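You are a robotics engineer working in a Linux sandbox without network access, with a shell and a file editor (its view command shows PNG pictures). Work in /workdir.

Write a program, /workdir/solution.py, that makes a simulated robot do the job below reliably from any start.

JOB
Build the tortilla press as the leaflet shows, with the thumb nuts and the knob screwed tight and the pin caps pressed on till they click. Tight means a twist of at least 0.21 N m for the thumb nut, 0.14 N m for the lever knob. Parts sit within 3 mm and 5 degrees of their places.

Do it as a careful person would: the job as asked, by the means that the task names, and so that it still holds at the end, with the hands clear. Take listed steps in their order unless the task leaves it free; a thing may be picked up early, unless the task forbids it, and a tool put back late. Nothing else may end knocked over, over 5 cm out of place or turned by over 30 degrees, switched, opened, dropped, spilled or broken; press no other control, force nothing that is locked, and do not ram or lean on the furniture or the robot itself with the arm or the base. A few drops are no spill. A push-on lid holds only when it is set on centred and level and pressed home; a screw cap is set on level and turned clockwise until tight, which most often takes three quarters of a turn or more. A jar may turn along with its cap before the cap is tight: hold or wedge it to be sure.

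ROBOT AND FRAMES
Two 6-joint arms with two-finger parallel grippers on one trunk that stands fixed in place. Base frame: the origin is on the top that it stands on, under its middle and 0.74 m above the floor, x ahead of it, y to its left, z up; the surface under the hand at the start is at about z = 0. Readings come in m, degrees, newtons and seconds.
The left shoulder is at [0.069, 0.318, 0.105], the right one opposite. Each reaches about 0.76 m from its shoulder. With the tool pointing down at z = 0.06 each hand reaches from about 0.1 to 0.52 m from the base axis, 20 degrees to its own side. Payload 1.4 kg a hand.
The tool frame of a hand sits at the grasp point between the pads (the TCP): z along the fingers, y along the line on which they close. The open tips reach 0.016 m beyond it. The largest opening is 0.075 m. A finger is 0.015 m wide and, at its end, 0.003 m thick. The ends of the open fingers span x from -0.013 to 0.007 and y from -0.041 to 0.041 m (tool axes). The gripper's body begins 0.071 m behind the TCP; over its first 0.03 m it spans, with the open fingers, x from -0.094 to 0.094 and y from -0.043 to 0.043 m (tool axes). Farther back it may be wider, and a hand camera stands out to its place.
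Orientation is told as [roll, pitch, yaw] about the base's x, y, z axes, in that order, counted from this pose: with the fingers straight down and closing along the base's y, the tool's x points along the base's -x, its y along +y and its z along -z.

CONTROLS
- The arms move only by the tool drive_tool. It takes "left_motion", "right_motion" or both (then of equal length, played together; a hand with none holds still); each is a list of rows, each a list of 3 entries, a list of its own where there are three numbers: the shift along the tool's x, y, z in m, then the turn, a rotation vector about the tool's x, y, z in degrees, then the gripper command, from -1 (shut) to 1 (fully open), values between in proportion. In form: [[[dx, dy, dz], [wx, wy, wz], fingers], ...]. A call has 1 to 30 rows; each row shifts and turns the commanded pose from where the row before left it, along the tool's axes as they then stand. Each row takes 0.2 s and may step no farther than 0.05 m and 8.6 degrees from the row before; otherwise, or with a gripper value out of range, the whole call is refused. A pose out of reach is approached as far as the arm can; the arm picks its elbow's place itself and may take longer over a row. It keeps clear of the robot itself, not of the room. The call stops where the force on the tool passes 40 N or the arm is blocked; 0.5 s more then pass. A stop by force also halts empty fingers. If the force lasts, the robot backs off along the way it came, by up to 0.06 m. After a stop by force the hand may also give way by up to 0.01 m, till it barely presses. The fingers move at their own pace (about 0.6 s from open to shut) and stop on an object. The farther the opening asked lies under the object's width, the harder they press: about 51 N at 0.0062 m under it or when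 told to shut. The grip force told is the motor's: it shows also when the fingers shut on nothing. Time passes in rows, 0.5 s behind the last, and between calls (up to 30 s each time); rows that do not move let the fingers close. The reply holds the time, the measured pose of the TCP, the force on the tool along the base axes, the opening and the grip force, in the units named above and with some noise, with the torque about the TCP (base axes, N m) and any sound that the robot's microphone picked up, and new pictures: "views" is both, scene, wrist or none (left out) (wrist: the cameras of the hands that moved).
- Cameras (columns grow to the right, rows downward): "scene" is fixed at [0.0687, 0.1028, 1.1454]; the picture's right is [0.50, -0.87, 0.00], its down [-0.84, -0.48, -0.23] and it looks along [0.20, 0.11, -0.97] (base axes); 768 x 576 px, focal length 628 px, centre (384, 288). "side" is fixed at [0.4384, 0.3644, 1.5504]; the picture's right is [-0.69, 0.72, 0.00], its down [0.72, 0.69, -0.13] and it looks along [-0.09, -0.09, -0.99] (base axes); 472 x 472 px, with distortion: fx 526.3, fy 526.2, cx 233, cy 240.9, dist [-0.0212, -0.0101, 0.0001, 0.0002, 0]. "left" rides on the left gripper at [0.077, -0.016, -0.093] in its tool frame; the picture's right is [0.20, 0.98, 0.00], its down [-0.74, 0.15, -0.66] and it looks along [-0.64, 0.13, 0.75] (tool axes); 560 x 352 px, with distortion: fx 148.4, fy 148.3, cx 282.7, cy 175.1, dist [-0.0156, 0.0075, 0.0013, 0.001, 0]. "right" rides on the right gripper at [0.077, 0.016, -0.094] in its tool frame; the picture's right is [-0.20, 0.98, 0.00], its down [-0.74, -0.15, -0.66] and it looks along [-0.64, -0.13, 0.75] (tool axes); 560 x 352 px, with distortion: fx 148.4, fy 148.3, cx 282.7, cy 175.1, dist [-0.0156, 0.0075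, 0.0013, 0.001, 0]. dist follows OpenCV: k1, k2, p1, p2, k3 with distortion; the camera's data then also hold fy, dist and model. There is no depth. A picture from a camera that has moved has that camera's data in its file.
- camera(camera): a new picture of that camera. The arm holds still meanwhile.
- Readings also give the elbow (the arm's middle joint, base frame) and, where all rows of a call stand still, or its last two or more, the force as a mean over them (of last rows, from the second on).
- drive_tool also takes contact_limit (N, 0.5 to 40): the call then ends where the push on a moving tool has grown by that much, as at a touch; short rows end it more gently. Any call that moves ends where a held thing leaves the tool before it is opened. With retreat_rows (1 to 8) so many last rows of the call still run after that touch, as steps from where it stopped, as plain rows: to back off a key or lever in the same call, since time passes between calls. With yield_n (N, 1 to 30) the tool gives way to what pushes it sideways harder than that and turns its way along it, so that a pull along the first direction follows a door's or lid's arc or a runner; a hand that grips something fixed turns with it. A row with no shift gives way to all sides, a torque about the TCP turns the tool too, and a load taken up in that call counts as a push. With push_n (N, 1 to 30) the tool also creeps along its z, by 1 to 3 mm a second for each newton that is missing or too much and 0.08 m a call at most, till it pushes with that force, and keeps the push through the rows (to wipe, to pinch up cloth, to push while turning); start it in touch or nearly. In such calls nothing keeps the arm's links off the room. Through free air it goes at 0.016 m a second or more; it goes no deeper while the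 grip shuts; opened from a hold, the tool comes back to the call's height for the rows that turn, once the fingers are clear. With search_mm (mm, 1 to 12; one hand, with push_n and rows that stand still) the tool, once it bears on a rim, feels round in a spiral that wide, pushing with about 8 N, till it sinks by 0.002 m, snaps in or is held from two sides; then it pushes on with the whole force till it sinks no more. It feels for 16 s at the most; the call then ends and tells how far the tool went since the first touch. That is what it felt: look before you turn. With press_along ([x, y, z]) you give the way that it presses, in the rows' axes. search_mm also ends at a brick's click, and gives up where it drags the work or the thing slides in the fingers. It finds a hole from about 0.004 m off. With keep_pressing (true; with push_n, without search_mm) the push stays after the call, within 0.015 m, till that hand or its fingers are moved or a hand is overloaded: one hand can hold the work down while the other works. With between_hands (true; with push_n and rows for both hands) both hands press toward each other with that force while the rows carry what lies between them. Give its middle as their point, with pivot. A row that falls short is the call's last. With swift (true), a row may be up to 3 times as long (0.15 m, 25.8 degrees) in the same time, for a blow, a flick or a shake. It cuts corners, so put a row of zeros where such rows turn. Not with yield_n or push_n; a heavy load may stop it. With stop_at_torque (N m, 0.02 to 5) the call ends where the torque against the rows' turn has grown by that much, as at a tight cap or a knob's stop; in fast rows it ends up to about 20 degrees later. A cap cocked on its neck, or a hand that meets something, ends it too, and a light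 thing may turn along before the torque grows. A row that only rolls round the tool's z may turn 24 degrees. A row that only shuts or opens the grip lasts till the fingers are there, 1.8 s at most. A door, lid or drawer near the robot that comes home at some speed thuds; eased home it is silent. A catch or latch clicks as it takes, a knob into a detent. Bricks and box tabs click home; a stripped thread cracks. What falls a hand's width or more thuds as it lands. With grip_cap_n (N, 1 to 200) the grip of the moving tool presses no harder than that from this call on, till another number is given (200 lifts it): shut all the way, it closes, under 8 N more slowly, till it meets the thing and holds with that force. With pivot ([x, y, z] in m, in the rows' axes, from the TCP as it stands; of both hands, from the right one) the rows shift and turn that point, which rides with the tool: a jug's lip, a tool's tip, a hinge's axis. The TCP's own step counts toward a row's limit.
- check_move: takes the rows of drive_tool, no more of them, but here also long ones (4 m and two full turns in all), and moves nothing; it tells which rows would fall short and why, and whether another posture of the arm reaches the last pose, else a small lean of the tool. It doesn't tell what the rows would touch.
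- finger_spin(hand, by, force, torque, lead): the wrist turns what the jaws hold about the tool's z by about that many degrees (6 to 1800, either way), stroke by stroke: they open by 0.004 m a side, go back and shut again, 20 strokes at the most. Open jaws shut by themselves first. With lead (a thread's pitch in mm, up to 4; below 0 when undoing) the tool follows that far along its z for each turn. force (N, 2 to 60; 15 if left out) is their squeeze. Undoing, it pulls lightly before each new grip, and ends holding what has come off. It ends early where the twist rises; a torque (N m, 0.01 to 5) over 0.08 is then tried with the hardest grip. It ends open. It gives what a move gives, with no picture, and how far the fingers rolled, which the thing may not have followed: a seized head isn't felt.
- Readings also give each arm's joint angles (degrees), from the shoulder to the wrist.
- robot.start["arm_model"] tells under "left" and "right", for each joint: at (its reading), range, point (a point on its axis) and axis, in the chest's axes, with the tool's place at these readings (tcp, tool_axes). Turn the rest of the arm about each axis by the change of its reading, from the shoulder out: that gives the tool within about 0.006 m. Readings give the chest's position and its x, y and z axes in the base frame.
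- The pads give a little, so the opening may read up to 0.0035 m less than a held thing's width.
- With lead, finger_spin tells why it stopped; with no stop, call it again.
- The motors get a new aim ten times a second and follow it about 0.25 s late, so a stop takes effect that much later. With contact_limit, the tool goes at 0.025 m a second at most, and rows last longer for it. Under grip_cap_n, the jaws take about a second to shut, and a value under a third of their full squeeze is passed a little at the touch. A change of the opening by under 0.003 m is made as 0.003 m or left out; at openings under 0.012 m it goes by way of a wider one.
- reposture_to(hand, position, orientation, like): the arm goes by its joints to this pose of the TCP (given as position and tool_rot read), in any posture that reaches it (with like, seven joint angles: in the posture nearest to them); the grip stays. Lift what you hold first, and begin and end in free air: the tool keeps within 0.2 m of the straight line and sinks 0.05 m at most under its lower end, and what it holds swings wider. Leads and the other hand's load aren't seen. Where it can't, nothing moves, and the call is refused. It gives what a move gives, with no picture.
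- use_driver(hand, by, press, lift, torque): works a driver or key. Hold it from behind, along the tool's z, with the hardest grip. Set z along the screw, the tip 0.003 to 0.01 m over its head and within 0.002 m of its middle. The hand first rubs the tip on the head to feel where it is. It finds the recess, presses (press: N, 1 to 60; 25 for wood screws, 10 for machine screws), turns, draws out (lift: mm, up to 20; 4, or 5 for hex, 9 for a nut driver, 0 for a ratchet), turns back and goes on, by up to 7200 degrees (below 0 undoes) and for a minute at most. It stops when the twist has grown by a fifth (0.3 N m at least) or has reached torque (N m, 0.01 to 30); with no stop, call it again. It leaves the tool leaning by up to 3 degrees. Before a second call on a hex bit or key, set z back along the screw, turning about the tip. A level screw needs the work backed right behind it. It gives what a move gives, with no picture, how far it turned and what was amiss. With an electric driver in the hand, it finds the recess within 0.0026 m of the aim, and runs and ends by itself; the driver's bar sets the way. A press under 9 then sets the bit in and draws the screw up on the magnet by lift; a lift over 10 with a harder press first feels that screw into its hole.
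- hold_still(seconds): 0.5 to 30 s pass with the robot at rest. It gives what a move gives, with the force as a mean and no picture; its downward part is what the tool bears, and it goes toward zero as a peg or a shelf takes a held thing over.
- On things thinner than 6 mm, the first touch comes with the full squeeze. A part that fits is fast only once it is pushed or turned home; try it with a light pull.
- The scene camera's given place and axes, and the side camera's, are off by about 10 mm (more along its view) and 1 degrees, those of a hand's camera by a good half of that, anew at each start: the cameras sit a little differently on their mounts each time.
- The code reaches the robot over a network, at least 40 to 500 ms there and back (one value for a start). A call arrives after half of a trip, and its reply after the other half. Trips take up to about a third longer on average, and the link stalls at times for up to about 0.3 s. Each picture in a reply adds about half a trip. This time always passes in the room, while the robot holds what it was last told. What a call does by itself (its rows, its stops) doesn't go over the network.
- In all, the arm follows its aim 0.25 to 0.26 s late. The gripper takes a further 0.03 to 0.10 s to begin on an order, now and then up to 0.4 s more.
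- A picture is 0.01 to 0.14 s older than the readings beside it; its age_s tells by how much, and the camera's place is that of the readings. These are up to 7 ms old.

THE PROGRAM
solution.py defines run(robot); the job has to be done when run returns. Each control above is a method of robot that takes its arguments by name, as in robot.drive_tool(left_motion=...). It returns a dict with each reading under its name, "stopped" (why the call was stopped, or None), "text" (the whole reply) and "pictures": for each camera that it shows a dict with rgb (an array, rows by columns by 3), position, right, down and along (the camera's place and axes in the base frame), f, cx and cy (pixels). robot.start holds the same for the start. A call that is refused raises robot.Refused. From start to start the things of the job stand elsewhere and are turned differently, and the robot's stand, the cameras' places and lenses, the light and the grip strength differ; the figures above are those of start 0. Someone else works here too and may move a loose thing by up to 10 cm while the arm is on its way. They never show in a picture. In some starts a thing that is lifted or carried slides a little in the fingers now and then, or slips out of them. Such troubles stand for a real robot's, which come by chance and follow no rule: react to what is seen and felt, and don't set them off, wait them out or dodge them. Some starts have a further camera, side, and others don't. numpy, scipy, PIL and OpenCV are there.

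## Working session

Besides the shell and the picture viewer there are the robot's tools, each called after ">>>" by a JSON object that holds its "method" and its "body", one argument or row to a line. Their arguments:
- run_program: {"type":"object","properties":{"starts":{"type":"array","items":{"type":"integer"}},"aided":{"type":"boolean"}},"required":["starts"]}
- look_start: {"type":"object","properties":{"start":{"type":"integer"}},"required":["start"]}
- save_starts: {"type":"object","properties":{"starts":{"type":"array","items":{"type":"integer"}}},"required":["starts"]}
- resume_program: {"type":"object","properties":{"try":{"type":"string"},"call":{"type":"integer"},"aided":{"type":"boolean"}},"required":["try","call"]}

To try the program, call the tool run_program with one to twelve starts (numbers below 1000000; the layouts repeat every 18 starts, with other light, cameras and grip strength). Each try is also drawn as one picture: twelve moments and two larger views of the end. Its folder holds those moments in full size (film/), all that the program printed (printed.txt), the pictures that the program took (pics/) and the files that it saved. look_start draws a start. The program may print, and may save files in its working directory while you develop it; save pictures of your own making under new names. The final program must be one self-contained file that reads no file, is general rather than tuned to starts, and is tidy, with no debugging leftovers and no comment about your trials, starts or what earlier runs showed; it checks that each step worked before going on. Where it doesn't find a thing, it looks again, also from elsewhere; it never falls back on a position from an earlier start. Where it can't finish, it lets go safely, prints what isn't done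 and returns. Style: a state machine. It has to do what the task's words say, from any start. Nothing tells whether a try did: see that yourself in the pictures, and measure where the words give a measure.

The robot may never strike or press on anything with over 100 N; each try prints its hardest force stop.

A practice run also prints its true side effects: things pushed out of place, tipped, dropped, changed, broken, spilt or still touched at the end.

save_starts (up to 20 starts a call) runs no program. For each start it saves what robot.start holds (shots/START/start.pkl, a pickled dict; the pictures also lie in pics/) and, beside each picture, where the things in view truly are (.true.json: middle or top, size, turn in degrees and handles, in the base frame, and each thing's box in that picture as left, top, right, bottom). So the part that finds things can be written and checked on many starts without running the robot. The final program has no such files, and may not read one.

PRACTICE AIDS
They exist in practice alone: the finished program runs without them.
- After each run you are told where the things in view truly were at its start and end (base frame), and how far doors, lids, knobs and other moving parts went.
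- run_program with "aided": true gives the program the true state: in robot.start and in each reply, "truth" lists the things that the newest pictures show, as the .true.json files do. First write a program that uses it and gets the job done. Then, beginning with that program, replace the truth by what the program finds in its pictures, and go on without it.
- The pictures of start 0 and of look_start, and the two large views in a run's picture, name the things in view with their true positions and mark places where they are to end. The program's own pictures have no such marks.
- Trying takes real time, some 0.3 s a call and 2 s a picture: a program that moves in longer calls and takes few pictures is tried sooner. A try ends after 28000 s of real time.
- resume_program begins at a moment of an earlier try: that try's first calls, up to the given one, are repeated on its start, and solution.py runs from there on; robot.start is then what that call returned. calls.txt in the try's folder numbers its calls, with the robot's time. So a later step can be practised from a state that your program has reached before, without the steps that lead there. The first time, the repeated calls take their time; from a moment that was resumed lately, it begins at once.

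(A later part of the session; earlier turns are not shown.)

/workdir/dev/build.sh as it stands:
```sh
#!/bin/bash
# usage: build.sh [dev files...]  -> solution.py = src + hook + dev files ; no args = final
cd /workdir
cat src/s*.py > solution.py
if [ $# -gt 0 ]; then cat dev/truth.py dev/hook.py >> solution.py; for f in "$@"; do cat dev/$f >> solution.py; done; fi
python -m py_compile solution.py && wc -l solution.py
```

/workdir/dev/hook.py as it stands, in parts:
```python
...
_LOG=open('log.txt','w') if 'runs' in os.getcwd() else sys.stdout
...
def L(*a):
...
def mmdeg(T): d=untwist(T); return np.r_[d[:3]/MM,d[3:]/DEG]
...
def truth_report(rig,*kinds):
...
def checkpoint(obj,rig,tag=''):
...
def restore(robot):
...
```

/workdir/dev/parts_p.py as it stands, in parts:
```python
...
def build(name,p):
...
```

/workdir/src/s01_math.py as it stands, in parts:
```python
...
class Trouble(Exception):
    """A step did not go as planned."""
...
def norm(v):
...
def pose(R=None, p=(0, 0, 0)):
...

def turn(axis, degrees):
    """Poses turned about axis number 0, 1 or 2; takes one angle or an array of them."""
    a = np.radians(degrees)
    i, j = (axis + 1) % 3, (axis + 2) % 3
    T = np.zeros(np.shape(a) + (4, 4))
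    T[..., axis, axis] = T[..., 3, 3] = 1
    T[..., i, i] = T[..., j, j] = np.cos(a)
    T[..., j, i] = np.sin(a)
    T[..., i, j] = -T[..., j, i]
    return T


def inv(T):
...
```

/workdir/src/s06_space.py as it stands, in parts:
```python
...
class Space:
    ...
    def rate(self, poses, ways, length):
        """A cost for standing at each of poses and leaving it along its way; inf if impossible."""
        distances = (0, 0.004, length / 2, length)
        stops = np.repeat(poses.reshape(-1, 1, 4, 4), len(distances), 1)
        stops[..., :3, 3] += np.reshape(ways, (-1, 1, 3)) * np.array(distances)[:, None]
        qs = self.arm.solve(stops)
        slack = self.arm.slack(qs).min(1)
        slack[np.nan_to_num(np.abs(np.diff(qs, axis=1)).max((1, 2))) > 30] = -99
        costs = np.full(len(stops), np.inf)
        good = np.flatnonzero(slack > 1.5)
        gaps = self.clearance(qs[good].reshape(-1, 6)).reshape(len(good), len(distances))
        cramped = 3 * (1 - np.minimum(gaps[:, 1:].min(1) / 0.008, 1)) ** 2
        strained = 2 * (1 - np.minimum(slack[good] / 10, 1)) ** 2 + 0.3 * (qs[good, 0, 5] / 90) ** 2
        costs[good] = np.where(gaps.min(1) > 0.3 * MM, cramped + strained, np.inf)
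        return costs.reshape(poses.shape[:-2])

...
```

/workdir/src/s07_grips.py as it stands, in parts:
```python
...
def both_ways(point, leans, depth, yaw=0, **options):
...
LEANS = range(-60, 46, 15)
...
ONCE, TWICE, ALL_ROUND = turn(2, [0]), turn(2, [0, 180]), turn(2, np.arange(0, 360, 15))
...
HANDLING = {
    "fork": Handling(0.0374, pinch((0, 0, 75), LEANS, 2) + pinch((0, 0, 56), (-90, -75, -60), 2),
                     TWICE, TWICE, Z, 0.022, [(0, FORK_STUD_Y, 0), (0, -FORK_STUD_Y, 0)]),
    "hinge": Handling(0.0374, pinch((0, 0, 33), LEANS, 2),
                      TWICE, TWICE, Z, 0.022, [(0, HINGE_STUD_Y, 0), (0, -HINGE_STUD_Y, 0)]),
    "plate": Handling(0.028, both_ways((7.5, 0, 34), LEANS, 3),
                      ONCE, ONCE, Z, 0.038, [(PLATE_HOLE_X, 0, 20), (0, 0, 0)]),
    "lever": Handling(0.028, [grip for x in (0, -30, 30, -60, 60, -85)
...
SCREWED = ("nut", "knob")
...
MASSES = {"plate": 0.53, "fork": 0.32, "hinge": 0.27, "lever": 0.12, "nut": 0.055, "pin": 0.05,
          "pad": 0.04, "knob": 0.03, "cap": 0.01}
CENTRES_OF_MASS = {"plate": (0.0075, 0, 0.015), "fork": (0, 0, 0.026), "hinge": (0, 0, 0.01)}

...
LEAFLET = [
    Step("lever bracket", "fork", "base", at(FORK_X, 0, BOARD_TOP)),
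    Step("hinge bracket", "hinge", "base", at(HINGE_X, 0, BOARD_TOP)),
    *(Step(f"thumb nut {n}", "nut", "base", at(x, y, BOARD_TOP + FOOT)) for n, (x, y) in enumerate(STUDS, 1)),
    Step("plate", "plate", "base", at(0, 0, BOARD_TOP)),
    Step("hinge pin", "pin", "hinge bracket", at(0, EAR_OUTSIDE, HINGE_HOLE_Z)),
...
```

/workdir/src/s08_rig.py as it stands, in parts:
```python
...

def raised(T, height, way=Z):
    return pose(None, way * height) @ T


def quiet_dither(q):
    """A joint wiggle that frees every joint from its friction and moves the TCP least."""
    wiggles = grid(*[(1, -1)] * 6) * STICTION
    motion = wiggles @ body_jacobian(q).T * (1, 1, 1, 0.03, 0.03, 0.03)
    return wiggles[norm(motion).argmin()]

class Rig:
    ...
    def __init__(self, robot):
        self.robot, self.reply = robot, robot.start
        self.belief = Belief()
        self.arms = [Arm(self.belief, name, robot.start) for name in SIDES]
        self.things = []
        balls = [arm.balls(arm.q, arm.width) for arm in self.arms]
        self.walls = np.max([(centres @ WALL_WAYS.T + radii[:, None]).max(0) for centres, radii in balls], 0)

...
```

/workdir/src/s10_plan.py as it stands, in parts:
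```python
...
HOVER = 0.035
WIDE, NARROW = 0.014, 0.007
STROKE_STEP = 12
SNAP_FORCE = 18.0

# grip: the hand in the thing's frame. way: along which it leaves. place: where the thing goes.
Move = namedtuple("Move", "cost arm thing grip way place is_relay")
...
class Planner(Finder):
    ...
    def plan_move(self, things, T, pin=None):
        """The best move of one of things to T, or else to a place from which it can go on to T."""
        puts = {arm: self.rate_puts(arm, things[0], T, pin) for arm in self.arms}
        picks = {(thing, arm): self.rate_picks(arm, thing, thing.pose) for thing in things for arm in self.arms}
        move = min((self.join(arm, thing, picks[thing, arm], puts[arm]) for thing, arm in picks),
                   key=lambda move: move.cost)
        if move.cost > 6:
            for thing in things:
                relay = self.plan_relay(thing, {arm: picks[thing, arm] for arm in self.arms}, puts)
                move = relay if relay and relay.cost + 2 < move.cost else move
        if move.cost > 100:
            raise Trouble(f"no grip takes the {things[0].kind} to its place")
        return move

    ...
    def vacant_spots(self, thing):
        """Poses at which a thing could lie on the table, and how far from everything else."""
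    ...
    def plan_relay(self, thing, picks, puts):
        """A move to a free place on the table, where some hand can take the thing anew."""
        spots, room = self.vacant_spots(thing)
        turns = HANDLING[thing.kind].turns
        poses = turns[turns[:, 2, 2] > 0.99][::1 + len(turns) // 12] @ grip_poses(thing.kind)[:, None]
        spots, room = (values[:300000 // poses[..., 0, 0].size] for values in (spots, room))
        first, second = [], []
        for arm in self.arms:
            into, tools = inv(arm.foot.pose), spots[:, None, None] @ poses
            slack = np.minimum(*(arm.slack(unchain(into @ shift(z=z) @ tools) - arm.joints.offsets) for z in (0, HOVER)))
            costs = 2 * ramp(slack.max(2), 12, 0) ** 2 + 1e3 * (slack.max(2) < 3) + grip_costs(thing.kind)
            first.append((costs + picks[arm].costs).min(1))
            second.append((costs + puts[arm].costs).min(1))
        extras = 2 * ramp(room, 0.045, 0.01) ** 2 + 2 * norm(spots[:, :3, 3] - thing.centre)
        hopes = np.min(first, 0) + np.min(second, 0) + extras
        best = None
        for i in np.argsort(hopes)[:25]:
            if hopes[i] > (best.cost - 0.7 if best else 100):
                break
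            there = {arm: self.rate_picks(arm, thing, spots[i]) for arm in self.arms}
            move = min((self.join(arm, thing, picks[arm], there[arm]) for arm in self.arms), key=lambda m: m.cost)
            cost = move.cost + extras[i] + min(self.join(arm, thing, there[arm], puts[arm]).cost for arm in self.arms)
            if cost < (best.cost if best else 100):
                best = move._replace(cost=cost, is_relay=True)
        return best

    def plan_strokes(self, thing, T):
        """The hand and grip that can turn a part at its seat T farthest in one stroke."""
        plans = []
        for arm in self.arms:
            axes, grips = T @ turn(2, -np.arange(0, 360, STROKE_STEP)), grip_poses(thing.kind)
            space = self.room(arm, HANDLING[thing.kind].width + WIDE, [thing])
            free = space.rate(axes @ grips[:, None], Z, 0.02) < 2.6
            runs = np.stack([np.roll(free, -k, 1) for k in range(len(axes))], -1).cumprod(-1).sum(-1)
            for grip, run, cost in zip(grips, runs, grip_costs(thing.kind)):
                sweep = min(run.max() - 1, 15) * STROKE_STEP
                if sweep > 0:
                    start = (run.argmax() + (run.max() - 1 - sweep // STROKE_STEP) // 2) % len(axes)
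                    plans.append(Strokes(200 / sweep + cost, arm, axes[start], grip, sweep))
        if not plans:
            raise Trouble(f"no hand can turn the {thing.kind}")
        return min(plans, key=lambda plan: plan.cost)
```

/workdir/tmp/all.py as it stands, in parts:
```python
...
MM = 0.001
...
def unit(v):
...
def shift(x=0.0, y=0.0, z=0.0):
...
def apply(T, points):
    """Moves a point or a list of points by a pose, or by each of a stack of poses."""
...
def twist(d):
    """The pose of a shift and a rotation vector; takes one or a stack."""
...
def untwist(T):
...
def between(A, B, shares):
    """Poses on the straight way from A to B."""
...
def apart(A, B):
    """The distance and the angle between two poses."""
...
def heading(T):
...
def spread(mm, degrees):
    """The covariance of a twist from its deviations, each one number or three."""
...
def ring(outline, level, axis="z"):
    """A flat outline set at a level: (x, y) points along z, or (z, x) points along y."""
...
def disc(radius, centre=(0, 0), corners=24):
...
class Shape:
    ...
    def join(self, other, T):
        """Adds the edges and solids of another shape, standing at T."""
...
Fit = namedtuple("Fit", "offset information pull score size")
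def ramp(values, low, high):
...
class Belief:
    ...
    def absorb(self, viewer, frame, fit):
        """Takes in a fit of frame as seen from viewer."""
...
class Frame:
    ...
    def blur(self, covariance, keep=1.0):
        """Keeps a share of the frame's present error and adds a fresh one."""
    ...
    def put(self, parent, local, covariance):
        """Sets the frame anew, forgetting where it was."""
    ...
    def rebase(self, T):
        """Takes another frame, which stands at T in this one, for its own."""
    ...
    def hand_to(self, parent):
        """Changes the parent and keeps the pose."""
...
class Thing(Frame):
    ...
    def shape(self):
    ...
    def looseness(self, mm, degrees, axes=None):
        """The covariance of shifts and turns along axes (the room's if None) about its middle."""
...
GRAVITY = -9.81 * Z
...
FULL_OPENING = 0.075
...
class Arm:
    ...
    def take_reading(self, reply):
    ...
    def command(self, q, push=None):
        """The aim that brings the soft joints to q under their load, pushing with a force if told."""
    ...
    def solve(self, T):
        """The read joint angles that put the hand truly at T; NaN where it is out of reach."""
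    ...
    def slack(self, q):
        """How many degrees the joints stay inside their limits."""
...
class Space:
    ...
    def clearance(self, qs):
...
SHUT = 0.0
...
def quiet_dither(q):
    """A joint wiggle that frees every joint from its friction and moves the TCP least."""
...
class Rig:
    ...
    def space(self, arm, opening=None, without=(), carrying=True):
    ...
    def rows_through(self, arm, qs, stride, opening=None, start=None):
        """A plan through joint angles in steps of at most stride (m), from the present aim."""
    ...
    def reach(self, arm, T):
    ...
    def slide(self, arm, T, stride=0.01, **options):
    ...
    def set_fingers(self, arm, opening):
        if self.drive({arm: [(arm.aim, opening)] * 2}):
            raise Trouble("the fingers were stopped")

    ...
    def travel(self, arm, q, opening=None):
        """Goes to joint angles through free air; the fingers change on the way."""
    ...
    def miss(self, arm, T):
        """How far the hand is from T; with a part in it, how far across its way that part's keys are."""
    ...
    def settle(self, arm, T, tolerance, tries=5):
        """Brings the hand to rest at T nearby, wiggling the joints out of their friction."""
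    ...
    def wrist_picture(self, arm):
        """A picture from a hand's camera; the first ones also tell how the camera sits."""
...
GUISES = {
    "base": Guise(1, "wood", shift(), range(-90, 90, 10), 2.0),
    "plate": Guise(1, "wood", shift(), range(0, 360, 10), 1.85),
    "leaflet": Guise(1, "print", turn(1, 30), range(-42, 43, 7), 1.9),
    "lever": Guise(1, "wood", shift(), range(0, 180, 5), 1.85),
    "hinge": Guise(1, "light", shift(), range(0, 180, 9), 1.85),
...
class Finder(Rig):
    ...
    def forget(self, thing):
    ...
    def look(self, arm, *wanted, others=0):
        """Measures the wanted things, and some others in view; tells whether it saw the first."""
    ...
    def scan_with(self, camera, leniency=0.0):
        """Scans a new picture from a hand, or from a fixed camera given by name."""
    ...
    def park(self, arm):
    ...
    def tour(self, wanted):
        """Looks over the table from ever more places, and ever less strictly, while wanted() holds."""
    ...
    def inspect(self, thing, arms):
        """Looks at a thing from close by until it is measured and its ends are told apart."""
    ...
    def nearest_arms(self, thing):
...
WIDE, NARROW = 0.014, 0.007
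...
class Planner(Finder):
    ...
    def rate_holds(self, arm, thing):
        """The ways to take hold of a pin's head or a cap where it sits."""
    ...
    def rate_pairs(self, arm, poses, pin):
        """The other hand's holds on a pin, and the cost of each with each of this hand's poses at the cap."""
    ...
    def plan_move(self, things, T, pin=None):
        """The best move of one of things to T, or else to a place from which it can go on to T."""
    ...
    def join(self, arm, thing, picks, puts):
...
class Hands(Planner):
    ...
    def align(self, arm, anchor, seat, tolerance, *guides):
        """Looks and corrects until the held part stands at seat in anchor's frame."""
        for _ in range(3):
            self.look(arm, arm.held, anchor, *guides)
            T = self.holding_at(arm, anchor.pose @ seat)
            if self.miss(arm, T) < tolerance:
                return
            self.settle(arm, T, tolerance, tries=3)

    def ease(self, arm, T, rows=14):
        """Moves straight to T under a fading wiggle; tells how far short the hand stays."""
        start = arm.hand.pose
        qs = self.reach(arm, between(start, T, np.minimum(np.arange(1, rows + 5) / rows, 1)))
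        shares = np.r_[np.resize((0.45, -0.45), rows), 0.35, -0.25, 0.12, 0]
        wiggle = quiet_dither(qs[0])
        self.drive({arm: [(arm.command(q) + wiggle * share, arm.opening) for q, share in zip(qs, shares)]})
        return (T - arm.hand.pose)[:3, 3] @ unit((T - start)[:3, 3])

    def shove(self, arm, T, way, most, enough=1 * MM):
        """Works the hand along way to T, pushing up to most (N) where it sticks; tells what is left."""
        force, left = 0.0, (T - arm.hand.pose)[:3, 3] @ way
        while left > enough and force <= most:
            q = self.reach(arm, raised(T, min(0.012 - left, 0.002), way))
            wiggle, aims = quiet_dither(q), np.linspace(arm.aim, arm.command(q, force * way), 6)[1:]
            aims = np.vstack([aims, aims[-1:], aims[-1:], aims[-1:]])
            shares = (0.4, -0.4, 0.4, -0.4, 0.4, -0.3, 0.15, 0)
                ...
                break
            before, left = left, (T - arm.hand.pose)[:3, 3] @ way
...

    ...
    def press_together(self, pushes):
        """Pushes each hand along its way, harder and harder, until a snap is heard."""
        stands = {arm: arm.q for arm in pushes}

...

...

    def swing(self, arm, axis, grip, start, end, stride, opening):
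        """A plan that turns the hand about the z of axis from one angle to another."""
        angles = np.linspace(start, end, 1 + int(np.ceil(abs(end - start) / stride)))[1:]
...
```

```bash
cd /workdir; python - <<'E'
import re
def sub(f,a,b,n=1):
    s=open(f).read(); assert s.count(a)>=1,(f,a); open(f,'w').write(s.replace(a,b) if n==0 else s.replace(a,b,n))
sub('src/s08_rig.py','''def raised(T, height, way=Z):
    return pose(None, way * height) @ T


''','')
sub('src/s01_math.py','''def turn(axis, degrees):''','''def raised(T, height, way=Z):
    """A pose shifted along a way in its parent; each argument may be a stack."""
    shifts = np.asarray(height)[..., None] * way
    change = np.zeros(shifts.shape[:-1] + (4, 4))
    change[..., :3, 3] = shifts
    return T + change


def turn(axis, degrees):''')
sub('src/s06_space.py','''        stops = np.repeat(poses.reshape(-1, 1, 4, 4), len(distances), 1)
        stops[..., :3, 3] += np.reshape(ways, (-1, 1, 3)) * np.array(distances)[:, None]
''','''        stops = raised(poses.reshape(-1, 1, 4, 4), distances, np.reshape(ways, (-1, 1, 3)))
''')
sub('src/s08_rig.py','''        self.things = []
''','''        self.things, self.snaps = [], 0
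''')
sub('src/s08_rig.py','''        for arm in self.arms:
            arm.take_reading(self.reply)
''','''        self.snaps += "snap" in self.reply["text"]
        for arm in self.arms:
            arm.take_reading(self.reply)
''')
sub('src/s07_grips.py','''both_ways((7.5, 0, 34), LEANS, 3),
''','''[grip for x, cost in ((7.5, 0), (-4, 1), (-15, 2.5))
                              for grip in both_ways((x, 0, 34), range(-60, 43, 6), 3, cost=cost)],
''')
sub('src/s10_plan.py','''        if move.cost > 6:
            for thing in things:
''','''        if move.cost > 4 + min(options.costs.min() for options in puts.values()):
            for thing in things:
''')
sub('src/s10_plan.py','''        spots, room = self.vacant_spots(thing)
        turns''','''        spots, room = self.vacant_spots(thing)
        puts = {arm: options._replace(costs=np.minimum(options.costs, options.costs.min() + FURTHER_RELAY))
                for arm, options in puts.items()}
        turns''')
sub('src/s10_plan.py','''SNAP_FORCE = 18.0
''','''SNAP_FORCE = 18.0
FURTHER_RELAY = 12.0
''')
sub('src/s10_plan.py','''    def plan_strokes(self''','''    def plan_set_down(self, arm):
        """The move that puts what a hand holds on a free place near by."""
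        thing, how = arm.held, HANDLING[arm.held.kind]
        spots, room = self.vacant_spots(thing)
        costs = 2 * ramp(room, 0.045, 0.01) ** 2 + 5 * norm(spots[:, :3, 3] - thing.centre)
        poses = spots[:, None] @ how.turns[::1 + len(how.turns) // 12] @ inv(thing.local)
        costs = np.where((arm.slack(arm.solve(poses)) > 8) & (poses[..., 2, 2] < -0.4), costs[:, None], np.inf)
        likeliest = costs.argsort(None)[:300]
        poses, costs = poses.reshape(-1, 4, 4)[likeliest], costs.ravel()[likeliest]
        costs += self.room(arm, how.width + WIDE, [thing]).rate(poses, Z, HOVER)
        if not np.isfinite(costs).any():
            raise Trouble(f"there is no place for the {thing.kind}")
        return Move(costs.min(), arm, thing, inv(thing.local), Z, poses[costs.argmin()] @ thing.local, True)

    def plan_strokes(self''')
E
cd dev; export OMP_NUM_THREADS=1;(python t_plan.py 0 2 4 6 8 10 12 14 16 > ../tmp/p0.txt & python t_plan.py 1 3 5 7 9 11 13 15 17 > ../tmp/p1.txt; wait); sort -n ../tmp/p0.txt ../tmp/p1.txt | sed 's/nut:[LR][0-9.]*(\([lr][0-9]*\)@[0-9]*)/\1/g'
```

```text
0 4s fork:~R0.5L0.1 hinge:L0.2 l132 l144 l180 l180 plate:L0.0/ pin:L0.5 cap:R6.7 pad:L0.1 lever:L1.5 pin:L0.4 cap:R3.4 knob:L0.1(l132@30)
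1 5s fork:R0.1 hinge:R0.1 r144 r144 r180 nut:R0.1/(r180@9) plate:~L0.8R0.2 pin:R0.3 cap:R3.4 pad:R2.1 lever:~R2.1/R0.5 pin:R0.2 cap:R2.0 knob:R0.1(r144@30)
2 4s fork:L0.2 hinge:~L1.1/L0.2 l120 l156 l180 l144 plate:L0.1 pin:L0.6 cap:R5.9 pad:~R0.7L0.3 lever:L0.2 pin:L0.6 cap:R2.0 knob:~R1.1L0.4(l132@30)
3 3s fork:L0.7 hinge:L0.3 l108 l156 l180 l180 plate:~L0.7L0.1 pin:L0.7 cap:R5.2 pad:L0.2 lever:R1.8 pin:L0.8 cap:R1.7 knob:L0.4(l144@30)
4 4s fork:R0.3 hinge:L0.1 r84 l132 l180 r132 plate:L0.3 pin:L0.7 cap:R4.8 pad:R0.3 lever:~R1.3R0.8 pin:L1.2 cap:R1.9 knob:L0.4(l108@30)
5 5s fork:R0.1 hinge:L0.2 r108 l108 l180 r180 plate:~L0.7L0.4 pin:L1.2 cap:R4.1 pad:~R1.5/R0.2 lever:R0.7 pin:L0.9 cap:R2.9 knob:R0.7(l108@30)
6 3s fork:R0.1 hinge:R0.5 r132 l84 l132 r180 plate:L1.4/ pin:L1.1 cap:R3.8 pad:R0.2 lever:~R0.8R0.4 pin:L0.9 cap:R2.2 knob:R0.4(r108@30)
7 4s fork:L0.2 hinge:L0.2 l108 l156 l180 l180 plate:L0.1 pin:L0.6 cap:R5.3 pad:L1.1 lever:R3.1 pin:L0.8 cap:R2.3 knob:L0.2/(l132@30)
8 4s fork:L0.2 hinge:L0.3 l132 l156 l180 nut:L0.1/(l180@9) plate:~L3.0L0.1 pin:L0.4 cap:R5.7 pad:~R0.5L0.1 lever:~L4.1L0.6 pin:L0.3 cap:R4.7 knob:L0.1(l132@15)
9 4s fork:R0.7 hinge:L0.2 r84 l132 l180 l168 plate:L0.8 pin:L0.6 cap:R4.6 pad:L0.4 lever:R1.3 pin:L1.0 cap:R1.9 knob:R1.0(l132@30)
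10 4s fork:R0.2 hinge:R0.1 r132 l84 l132 r180 plate:L2.6 pin:L1.2 cap:R3.6 pad:R0.1 lever:R0.2 pin:L0.9 cap:R2.0 knob:R0.4(r108@30)
11 4s fork:L1.1 hinge:L0.2 l120 l156 l180 l168 plate:L0.5 pin:L0.5 cap:R5.3 pad:L0.2 lever:R1.7 pin:L0.6 cap:R1.7 knob:L0.2(l132@30)
12 4s fork:R0.3 hinge:L1.3 r132 l108 l132 r180 plate:L0.3 pin:L1.3 cap:R3.8 pad:R0.1 lever:R3.6 pin:R1.0/ cap:R2.3 knob:R0.8(r120@30)
13 4s fork:R0.3 hinge:L0.3 r108 l132 l180 nut:FAIL(r180@9) plate:L0.1 pin:L1.1 cap:R4.2 pad:R0.1 lever:R0.6 pin:L0.9 cap:R1.8 knob:R0.4(l132@30)
14 4s fork:L0.1 hinge:L0.3 l144 l156 l180 l180 plate:L0.0 pin:L0.4 cap:R6.2 pad:L0.1 lever:~R1.3/L0.2 pin:L0.3 cap:~L3.0R2.9 knob:L0.1(l132@30)
15 4s fork:R0.4 hinge:~L5.1/L0.3 r132 l108 l180 r180 plate:L0.4 pin:L1.1 cap:R4.0 pad:R0.2 lever:R0.3 pin:L0.9 cap:R2.5 knob:R0.4(r132@30)
16 2s fork:R0.3 hinge:R0.2 r132 l84 nut:R0.3/(r120@27) nut:R0.3/(r180@9) plate:L2.2 pin:L1.3 cap:R3.7 pad:R0.2 lever:R1.5 pin:R1.0/ cap:R2.2 knob:R0.4(r120@30)
17 4s fork:L0.2 hinge:L0.1 l132 l156 l180 nut:L0.1/(l180@9) plate:L2.0/ pin:L0.4 cap:R5.7 pad:L0.1 lever:L1.5 pin:L0.2 cap:R3.2 knob:L0.4(l132@30)
```

```bash
cd /workdir; cat > src/s11_skills.py <<'E'
# ---------------------------------------------------------------------------------------------
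# Picking, placing, pressing and screwing
# ---------------------------------------------------------------------------------------------

THREAD_RUN, THREAD_PITCH = 0.006, 0.001
TIGHT = {"nut": 0.3, "knob": 0.2}
CLUTCH_GRIP, FULL_GRIP = 18, 200


class Hands(Planner):
    def drive(self, plans, **options):
        stopped = super().drive(plans, **options)
        for arm in self.arms:
            if arm.held and arm.width < HANDLING[arm.held.kind].width - 0.008:
                thing = self.unload(arm, None)
                self.forget(thing)
                raise Trouble(f"the {thing.kind} slipped out of the fingers")
        return stopped

    def unload(self, arm, parent):
        thing, arm.held, arm.joints.load = arm.held, None, []
        thing.hand_to(parent)
        return thing

    def close_in(self, arm, thing, grip, way, distance):
        """From that far off along way, looks once more and brings the open fingers round a thing."""
        self.settle(arm, raised(thing.pose @ grip, 0.8 * distance, way), 2 * MM, tries=2)
        self.look(arm, thing)
        if self.slide(arm, raised(thing.pose @ grip, 0.003, way)):
            raise Trouble(f"the hand met something on its way to the {thing.kind}")
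        self.settle(arm, thing.pose @ grip, 1 * MM, tries=3)

    def squeeze(self, arm, thing):
        if self.drive({arm: [(arm.aim, SHUT)] * 2}, grip_cap_n=FULL_GRIP):
            raise Trouble("the fingers were stopped")
        if not -0.005 < arm.width - HANDLING[thing.kind].width < 0.003:
            raise Trouble(f"the fingers closed to {arm.width:.4f} m on the {thing.kind}")

    def pick(self, arm, thing, grip, way):
        """Takes a thing from the hover over it and lifts it."""
        self.close_in(arm, thing, grip, way, HOVER)
        self.squeeze(arm, thing)
        slip = untwist(inv(arm.hand.pose) @ thing.pose @ grip) * (1, 0, 1, 0, 1, 0)
        thing.put(arm.hand, twist(slip) @ inv(grip), spread(0.01, 0.01))
        thing.blur(thing.looseness((0.8, 0.3, 0.6), (0.7, 1.5, 0.7), arm.hand.pose @ shift(z=0.008)))
        centre = apply(thing.local, CENTRES_OF_MASS.get(thing.kind, thing.shape.middle))
        arm.held, arm.joints.load = thing, [(6, centre, MASSES[thing.kind] * GRAVITY)]
        self.draw_off(arm, way)
        self.look(arm, thing)

    def take_hold(self, arm, thing, grip):
        """Grips a pin's head or a cap where it sits."""
        way = -(thing.pose @ grip)[:3, 2]
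        self.travel(arm, self.reach(arm, raised(thing.pose @ grip, HOVER, way)), HANDLING[thing.kind].width + WIDE)
        self.look(arm, thing, thing.parent)
        self.close_in(arm, thing, grip, way, HOVER)
        self.squeeze(arm, thing)

    def let_go(self, arm, parent=None):
        """Eases off and opens the fingers a little."""
        if arm.held:
            self.unload(arm, parent)
        plan = self.rows_through(arm, [arm.q], 0.01)
        aim = plan[-1][0]
        self.drive({arm: plan + [(aim, arm.opening)] + [(aim, min(arm.width + NARROW + 1 * MM, FULL_OPENING))] * 2})

    def draw_off(self, arm, way):
        """Moves straight out along way or, where that is cramped, along the way with the most room."""
        aside = [unit(ring(disc(1, corners=8), slope)) for slope in (1, 0.15)]
        ways = np.vstack([way, Z, -arm.hand.pose[:3, 2], *aside])
        poses = raised(arm.hand.pose, np.linspace(0, HOVER, 8)[1:], ways[:, None])
        qs = arm.solve(poses)
        reached = np.cumprod(arm.slack(qs) > 0, 1) > 0
        scores = np.full(reached.shape, -1 * MM)
        scores[reached] = np.minimum(self.space(arm).clearance(qs[reached]), 2 * MM)
        best = (scores.sum(1) + 6 * MM * (np.arange(len(ways)) == 0)).argmax()
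        if reached[best, 0] and self.slide(arm, poses[best][reached[best]][-1]):
            raise Trouble(f"the {arm.name} hand did not come free")

    def holding_at(self, arm, T):
        return T @ inv(arm.held.local)

    def align(self, arm, anchor, seat, *guides):
        """Looks and corrects until the held part stands at seat in anchor's frame."""
        for _ in range(4):
            self.look(arm, arm.held, anchor, *guides)
            T = self.holding_at(arm, anchor.pose @ seat)
            if self.miss(arm, T) < 0.7 * MM:
                return
            self.settle(arm, T, 0.7 * MM, tries=3)

    def ease(self, arm, T):
        """Moves straight to T under a fading wiggle; tells how far short the hand stays."""
        start = arm.hand.pose
        rows = 3 + int(apart(start, T)[0] / 0.002)
        qs = self.reach(arm, between(start, T, np.minimum(np.arange(1, rows + 5) / rows, 1)))
        shares = np.r_[np.resize((0.45, -0.45), rows + rows % 2)[-rows:], 0.35, -0.25, 0.12, 0]
        wiggle = quiet_dither(qs[0])
        self.drive({arm: [(arm.command(q) + wiggle * share, arm.opening) for q, share in zip(qs, shares)]})
        return (T - arm.hand.pose)[:3, 3] @ unit((T - start)[:3, 3])

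    def shove(self, arm, T, way, most):
        """Works the hand along way to T, pushing up to most (N) where it sticks; tells what is left."""
        force, left = 0.0, (T - arm.hand.pose)[:3, 3] @ way
        while left > 1 * MM and force <= most:
            q = self.reach(arm, raised(T, min(0.012 - left, 0.002), way))
            wiggle, aims = quiet_dither(q), np.linspace(arm.aim, arm.command(q, force * way), 6)[1:]
            aims = np.vstack([aims, aims[-1:], aims[-1:], aims[-1:]])
            shares = (0.4, -0.4, 0.4, -0.4, 0.4, -0.3, 0.15, 0)
            if self.drive({arm: [(aim + wiggle * share, arm.opening) for aim, share in zip(aims, shares)]}):
                break
            before, left = left, (T - arm.hand.pose)[:3, 3] @ way
            force = force + 1.5 if before - left < 0.003 else max(force - 1, 0) if before - left > 0.008 else force
        return left

    def press_together(self, pushes):
        """Pushes each hand along its way, harder and harder, until a snap is heard."""
        postures, snaps = {arm: arm.q for arm in pushes}, self.snaps

        def lean_in(force, rows):
            aims = {arm: arm.command(postures[arm], way * force) for arm, way in pushes.items()}
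            rows = max(rows, *(int(np.abs(aims[arm] - arm.aim).sum() / 6) + 1 for arm in pushes))
            shares = np.r_[np.arange(1, rows + 1) / rows, 1, 1]
            return self.drive({arm: [(arm.aim + (aims[arm] - arm.aim) * share, arm.opening) for share in shares]
                               for arm in pushes})

        for force in (5, 10, 13, 15, 17, 19, 21):
            if lean_in(force, 4) or self.snaps > snaps:
                break
        lean_in(0, 8)

    def swing(self, arm, axis, grip, start, end, stride, opening):
        """A plan that turns the hand about the z of axis from one angle to another."""
        angles = np.linspace(start, end, 1 + max(1, int(np.ceil(abs(end - start) / stride))))[1:]
        return [(arm.command(q), opening) for q in self.reach(arm, axis @ turn(2, angles) @ grip)]

    def screw(self, strokes, thing, anchor, height):
        """Screws down the part between the fingers, which stands that high over its seat on anchor."""
        arm, grip, sweep = strokes.arm, strokes.grip, strokes.sweep
        opening = HANDLING[thing.kind].width + WIDE
        turned = angle = 0.0

        def stroke(stride, length, **options):
            nonlocal turned, angle
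            axis = raised(anchor.pose @ strokes.axis, max(height - turned / 360 * THREAD_PITCH, 0) - 0.5 * MM)
            if angle < -sweep + length / 2:
                back = self.swing(arm, raised(axis, 1 * MM), grip, angle, 0, 18, opening)
                self.drive({arm: [(arm.aim, opening)] * 2 + back}, swift=True)
                angle = 0.0
            plan = self.swing(arm, axis, grip, angle, max(angle - length, -sweep), stride, SHUT)
            stopped = self.drive({arm: [(arm.aim, SHUT)] + plan}, swift=stride > 8, **options)
            if abs(arm.width - HANDLING[thing.kind].width) > 0.005:
                raise Trouble(f"the fingers missed the {thing.kind}")
            done = (angle - heading(inv(axis) @ arm.hand.pose @ inv(grip)) + 30) % 360 - 30
            turned, angle = turned + done, angle - done
            L('STROKE',round(done),round(turned),stopped); truth_report(self,'knob','nut')
            return bool(stopped) and "torque" in stopped, done

        while turned < 3600 and not stroke(15, sweep, stop_at_torque=0.25, grip_cap_n=CLUTCH_GRIP)[0]:
            pass
        for _ in range(8):
            stopped, done = stroke(2, 56, stop_at_torque=TIGHT[thing.kind], grip_cap_n=FULL_GRIP)
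            if stopped and done < 12:
                return
        raise Trouble(f"the {thing.kind} does not get tight")


E
cat > src/s12_job.py <<'E'
# ---------------------------------------------------------------------------------------------
# The job as a state machine: each state returns the next one
# ---------------------------------------------------------------------------------------------

SETBACKS_A_STEP = 10


class Job(Hands):
    def __init__(self, robot):
        super().__init__(robot)
        self.fitted = {}
        self.done = self.setbacks = 0
        self.move = None

    def run(self, state):
        while state:
            try:
                state = state()
            except Trouble as trouble:
                self.setbacks += 1
                print(f"{self.step.name}: {trouble}")
                state = self.recover if self.setbacks <= SETBACKS_A_STEP else self.give_up

    @property
    def step(self):
        return LEAFLET[min(self.done, len(LEAFLET) - 1)]

    @property
    def base(self):
        return self.fitted["base"]

    @property
    def anchor(self):
        return self.fitted[self.step.anchor]

    @property
    def pin(self):
        """The pin that this step's cap goes on."""
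        return self.fitted[self.step.name.replace("cap", "pin")] if self.step.kind == "cap" else None

    def loose(self, kind):
        return [thing for thing in self.things if thing.kind == kind and thing.parent is None]

    def survey(self):
        for arm in self.arms:
            self.wrist_picture(arm)
        self.tour(lambda: self.missing)
        for arm in self.arms:
            for base in self.loose("base"):
                base.seen_close = False
                self.inspect(base, [arm])
        if not self.loose("base"):
            raise Trouble("the base is not to be found")
        for thing in sorted(self.things, key=lambda thing: -thing.centre[1]):
            if thing.kind != "leaflet":
                self.inspect(thing, self.nearest_arms(thing))
        self.fitted["base"] = self.loose("base")[0]
        return self.next_step

    def next_step(self):
        if self.done == len(LEAFLET):
            return self.finish
        if self.step.name not in self.fitted:
            return self.choose
        return self.tighten if self.step.kind in SCREWED else self.press if self.pin else self.tick_off

    def tick_off(self):
        print(f"{self.step.name}: done")
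        self.done, self.setbacks = self.done + 1, 0
        return self.next_step

    def choose(self):
        kind = self.step.kind
        self.scan_with("scene")
        self.tour(lambda: not self.loose(kind))
        for thing in self.loose(kind):
            self.inspect(thing, self.nearest_arms(thing))
        if not self.loose(kind):
            raise Trouble(f"no {kind} is to be found")
        self.move = self.plan_move(self.loose(kind), self.anchor.pose @ self.step.seat, self.pin)
        return self.fetch

    def fetch(self):
        _, arm, thing, grip, way, *_ = self.move
        opening, expected, missing = HANDLING[thing.kind].width + WIDE, thing.pose, len(self.missing)
        self.park(self.other(arm))
        self.travel(arm, self.reach(arm, raised(thing.pose @ grip, HOVER, way)), opening)
        if not self.look(arm, thing, others=5) and thing in self.things:
            self.forget(thing)
        if len(self.missing) > missing:
            self.scan_with(arm)
            raise Trouble("something is not where it was")
        distance, angle = apart(expected, thing.pose)
        room = self.space(arm, opening, [thing]).rate(thing.pose @ grip, way, HOVER)
        if distance > 0.008 or angle > 6 or not np.isfinite(room):
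            raise Trouble(f"the {thing.kind} lies otherwise than expected")
        self.pick(arm, thing, grip, way)
        return self.set_down if self.move.is_relay else self.fit

    def set_down(self):
        """Puts the held part on the table."""
        _, arm, thing, _, _, place, _ = self.move
        self.travel(arm, self.reach(arm, self.holding_at(arm, raised(place, 0.02))))
        self.look(arm, thing, others=4)
        self.settle(arm, self.holding_at(arm, raised(place, 0.012)), 2 * MM, tries=2)
        if self.ease(arm, self.holding_at(arm, raised(place, -0.002))) > 0.006:
            raise Trouble(f"something is in the way under the {thing.kind}")
        self.let_go(arm)
        self.square_up(thing)
        lying = GUISES[thing.kind].lying
        thing.put(None, shift(*thing.pose[:2, 3]) @ turn(2, heading(thing.pose)) @ lying, spread(0.01, 0.01))
        thing.blur(thing.looseness((3, 3, 0.15), (0.05, 0.05, 2)))
        self.draw_off(arm, Z)
        self.look(arm, thing)
        return self.next_step

    def square_up(self, thing):
        """Of a thing's like turns, counts from the one that stands upright and faces like the base."""
        turns = HANDLING[thing.kind].turns
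        poses = inv(self.base.pose) @ thing.pose @ turns
        thing.rebase(turns[(2 * poses[:, 2, 2] + poses[:, 0, 0]).argmax()])

    def fit(self):
        """Brings the held part to its seat."""
        _, arm, thing, _, _, place, _ = self.move
        how, anchor, pin, snaps = HANDLING[thing.kind], self.anchor, self.pin, self.snaps
        seat = self.step.seat @ min(how.seat_turns, key=lambda T: apart(anchor.pose @ self.step.seat @ T, place)[1])
        rest = raised(seat, THREAD_RUN) if thing.kind in SCREWED else seat
        hover = raised(seat, how.travel, how.way)
        if pin:
            self.steady_pin(arm, self.holding_at(arm, anchor.pose @ seat))
        if thing.kind == "plate":
            self.peek(arm, hover)
        self.travel(arm, self.reach(arm, self.holding_at(arm, anchor.pose @ hover)))
        for _ in range(3):
            self.align(arm, anchor, hover, self.base, *filter(None, [pin]))
            if self.insert(arm, rest):
                break
            self.slide(arm, self.holding_at(arm, anchor.pose @ hover), 0.005)
        else:
            raise Trouble(f"the {thing.kind} does not go into its place")
        if pin:
            way = anchor.pose[:3, 1]
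            self.press_together({arm: way, self.other(arm): -way})
            self.let_go(self.other(arm))
        self.let_go(arm, self.base)
        self.fitted[self.step.name] = thing
        self.square_up(thing)
        self.nudge_base(0.3)
        thing.blur(thing.looseness(0.7, 0.5))
        for each in [arm, self.other(arm)] if pin else [arm]:
            self.draw_off(each, Z if how.way is Z else -each.hand.pose[:3, 2])
        self.check_seat(arm, thing, THREAD_RUN if thing.kind in SCREWED else 0)
        return self.tick_off if pin and self.snaps > snaps else self.next_step

    def peek(self, arm, hover):
        """The plate hides the base from the hand's camera: looks at the base from beside it."""
        for aside, height in itertools.product((0.07, -0.07), (0.025, 0.01, 0.04)):
            q = arm.solve(self.holding_at(arm, self.base.pose @ shift(0, aside * arm.side, height) @ hover))
            if arm.slack(q) > 2 and self.space(arm).clearance(q[None])[0] > 0.004:
                self.travel(arm, q)
                self.look(arm, arm.held, self.base)
                return

    def steady_pin(self, arm, T):
        """Has the other hand hold the pin's head, clear of this hand at T."""
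        holds, costs = self.rate_pairs(arm, T[None], self.pin)
        if not np.isfinite(costs).any():
            raise Trouble("the other hand cannot hold the pin")
        other, hold = self.other(arm), holds[costs.argmin()]
        if not np.isfinite(self.space(other, without=[self.pin]).rate(hold, -hold[:3, 2], HOVER)):
            self.park(arm)
        self.take_hold(other, self.pin, inv(self.pin.pose) @ hold)

    def insert(self, arm, rest):
        """Moves the held part from its hover to rest on the anchor; tells whether it got there."""
        thing, how, anchor = arm.held, HANDLING[arm.held.kind], self.anchor
        if how.way is Z:
            short = self.ease(arm, self.holding_at(arm, anchor.pose @ raised(rest, -0.002))) - 0.002
        else:
            short = self.shove(arm, self.holding_at(arm, anchor.pose @ rest), -anchor.pose[:3, :3] @ how.way,
                               5 if thing.kind == "pin" else 3)
        self.look(arm, thing, self.base)
        L('SHORT',short/MM,'OFF',self.seat_error(thing,rest)/MM,mmdeg(inv(anchor.pose@rest)@thing.pose)); truth_report(self,thing.kind)
        return short < 0.0035 and self.seat_error(thing, rest) < 0.0035

    def seat_error(self, thing, seat):
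        keys = np.array(HANDLING[thing.kind].keys) * MM
        return norm(apply(thing.pose, keys) - apply(self.anchor.pose @ seat, keys)).max()

    def nudge_base(self, mm):
        self.base.blur(self.base.looseness((mm, mm, 0.01), (0.01, 0.01, mm / 3)))

    def check_seat(self, arm, thing, height):
        """Looks whether a part that was let go sits that high over its seat; if so, believes its fit."""
        seat, how = raised(self.step.seat, height), HANDLING[thing.kind]
        seen = self.look(arm, thing, self.base)
        L('LEFT',seen,self.seat_error(thing,seat)/MM,mmdeg(inv(self.anchor.pose@seat)@thing.pose)); truth_report(self,thing.kind,'base')
        if self.seat_error(thing, seat) > 0.004:
            raise Trouble(f"the {thing.kind} is not in its place")
        offset = min((untwist(inv(thing.pose) @ self.anchor.pose @ seat @ T) for T in how.seat_turns), key=norm)
        information = np.linalg.inv(spread(*PLAY[thing.kind]))
        self.belief.absorb(self.anchor, thing, Fit(offset, information, information @ offset, 1, 1))

    def tighten(self):
        thing, anchor = self.fitted[self.step.name], self.anchor
        height = np.clip((inv(anchor.pose @ self.step.seat) @ thing.pose)[2, 3], 0, THREAD_RUN)
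        strokes = self.plan_strokes(thing, anchor.pose @ self.step.seat)
        strokes = strokes._replace(axis=inv(anchor.pose) @ strokes.axis)
        arm = strokes.arm
        grip = inv(thing.pose) @ anchor.pose @ raised(strokes.axis, height) @ strokes.grip
        self.park(self.other(arm))
        self.travel(arm, self.reach(arm, raised(thing.pose @ grip, 0.02)), HANDLING[thing.kind].width + WIDE)
        self.look(arm, thing, self.base)
        self.close_in(arm, thing, grip, Z, 0.02)
        self.screw(strokes, thing, anchor, height)
        self.let_go(arm)
        thing.local = thing.local @ shift(z=-height)
        thing.blur(thing.looseness((0.3, 0.3, 3), 0.3))
        self.nudge_base(2)
        self.draw_off(arm, Z)
        self.check_seat(arm, thing, 0)
        return self.tick_off

    def press(self):
        """Takes a loose cap and its pin anew, with the stiffest holds, and presses them together."""
        cap, pin, snaps = self.fitted[self.step.name], self.pin, self.snaps
        way = self.anchor.pose[:3, 1]
        arm = min(self.arms, key=lambda arm: arm.side * way[1])
        poses, costs = self.rate_holds(arm, cap)
        costs = costs + self.rate_pairs(arm, poses, pin)[1].min(0, initial=np.inf)
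        if not np.isfinite(costs).any():
            raise Trouble("the hands cannot hold the cap and its pin")
        self.park(arm)
        self.steady_pin(arm, poses[costs.argmin()])
        self.take_hold(arm, cap, inv(cap.pose) @ poses[costs.argmin()])
        self.press_together({arm: way, self.other(arm): -way})
        self.nudge_base(2)
        for each in self.arms:
            self.let_go(each)
            self.draw_off(each, -each.hand.pose[:3, 2])
        if self.snaps == snaps:
            raise Trouble("the cap does not click")
        return self.tick_off

    def recover(self):
        """Frees both hands, putting down what they carry."""
        for arm in self.arms:
            if arm.held is None and arm.opening == SHUT:
                self.let_go(arm)
                self.draw_off(arm, -arm.hand.pose[:3, 2])
        for arm in self.arms:
            if arm.held:
                self.set_fingers(arm, SHUT)
                self.move = self.plan_set_down(arm)
                return self.set_down
        return self.next_step if self.fitted else self.survey

    def finish(self):
        for arm in self.arms:
            self.park(arm)
        print("The tortilla press is built.")

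    def give_up(self):
        print("Not done:", ", ".join(step.name for step in LEAFLET[self.done:]))


def run(robot):
    job = Job(robot)
    job.run(job.survey)
E
python - <<'E'
def sub(f,a,b,n=1):
    s=open(f).read(); assert s.count(a)>=1,(f,a); open(f,'w').write(s.replace(a,b) if n==0 else s.replace(a,b,n))
sub('/workdir/src/s07_grips.py','''CENTRES_OF_MASS =''','''# How far a part may sit from its place, as deviations in mm and degrees.
PLAY = {"fork": ((0.5, 0.5, 0.1), (0.1, 0.1, 0.4)), "hinge": ((0.5, 0.5, 0.1), (0.1, 0.1, 0.4)),
        "plate": ((1, 1.5, 0.1), (0.1, 0.1, 1)), "lever": ((1, 1.5, 0.3), (0.3, 0.3, 1)),
        "pad": ((0.6, 0.6, 0.1), (0.1, 0.1, 1)), "nut": (0.3, 0.2), "knob": (0.3, 0.2),
        "pin": ((0.5, 1.5, 0.5), (1, 30, 1)), "cap": ((0.5, 1.5, 0.5), (1, 30, 1))}
CENTRES_OF_MASS =''')
E
cat > dev/x16.py <<'E'
# whole job with checkpoints at each tick_off / survey end
STOP_AFTER=int(os.environ.get('X',99))
def _wrap(name):
    f=getattr(Job,name)
    def g(self):
        L('STATE',name,self.step.name); t0=time.process_time()
        try: r=f(self)
        except Trouble as e: L('TROUBLE',e); raise
        if name=='choose': m=self.move; L('MOVE',m.arm.name,round(m.cost,2),'relay' if m.is_relay else '',m.thing.centre/MM,'way',m.way,'grip',mmdeg(m.grip).round(0),f'{time.process_time()-t0:.1f}s')
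        if name in('tick_off','survey') or (name=='fit' and self.step.kind in SCREWED): checkpoint(self,self,f'{name} done={self.done}')
        if name=='tick_off' and self.done>=LAST: return None
        return r
    setattr(Job,name,g)
for _n in 'survey tick_off choose fetch set_down fit tighten press recover finish give_up'.split(): _wrap(_n)
def run(robot):
    job=restore(robot)
    if job is None: job=Job(robot); state=job.survey
    else:
        if type(job) is Hands:
            job.__class__=Job; job.fitted={'base':job.loose('base')[0]}; job.done=job.setbacks=job.snaps=0
            for t in job.things:
                if t.kind=='cap':
                    if t.pose[1,1]<0: t.rebase(TWICE[1])
                    t.proof=5
        state=job.next_step
    try: job.run(state)
    except Exception:
        import traceback; traceback.print_exc(file=_LOG); _LOG.flush(); raise
E
echo 'LAST=3' > dev/last.py; dev/build.sh last.py x16.py; grep CHECKPOINT runs/030*/log.txt
```

```text
2554 solution.py
runs/030_start18/log.txt:[44 107s] CHECKPOINT surveyed
runs/030_start19/log.txt:[78 178s] CHECKPOINT surveyed
runs/030_start21/log.txt:[34 76s] CHECKPOINT surveyed
runs/030_start24/log.txt:[43 112s] CHECKPOINT surveyed
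runs/030_start28/log.txt:[43 107s] CHECKPOINT surveyed
runs/030_start32/log.txt:[46 101s] CHECKPOINT surveyed
```

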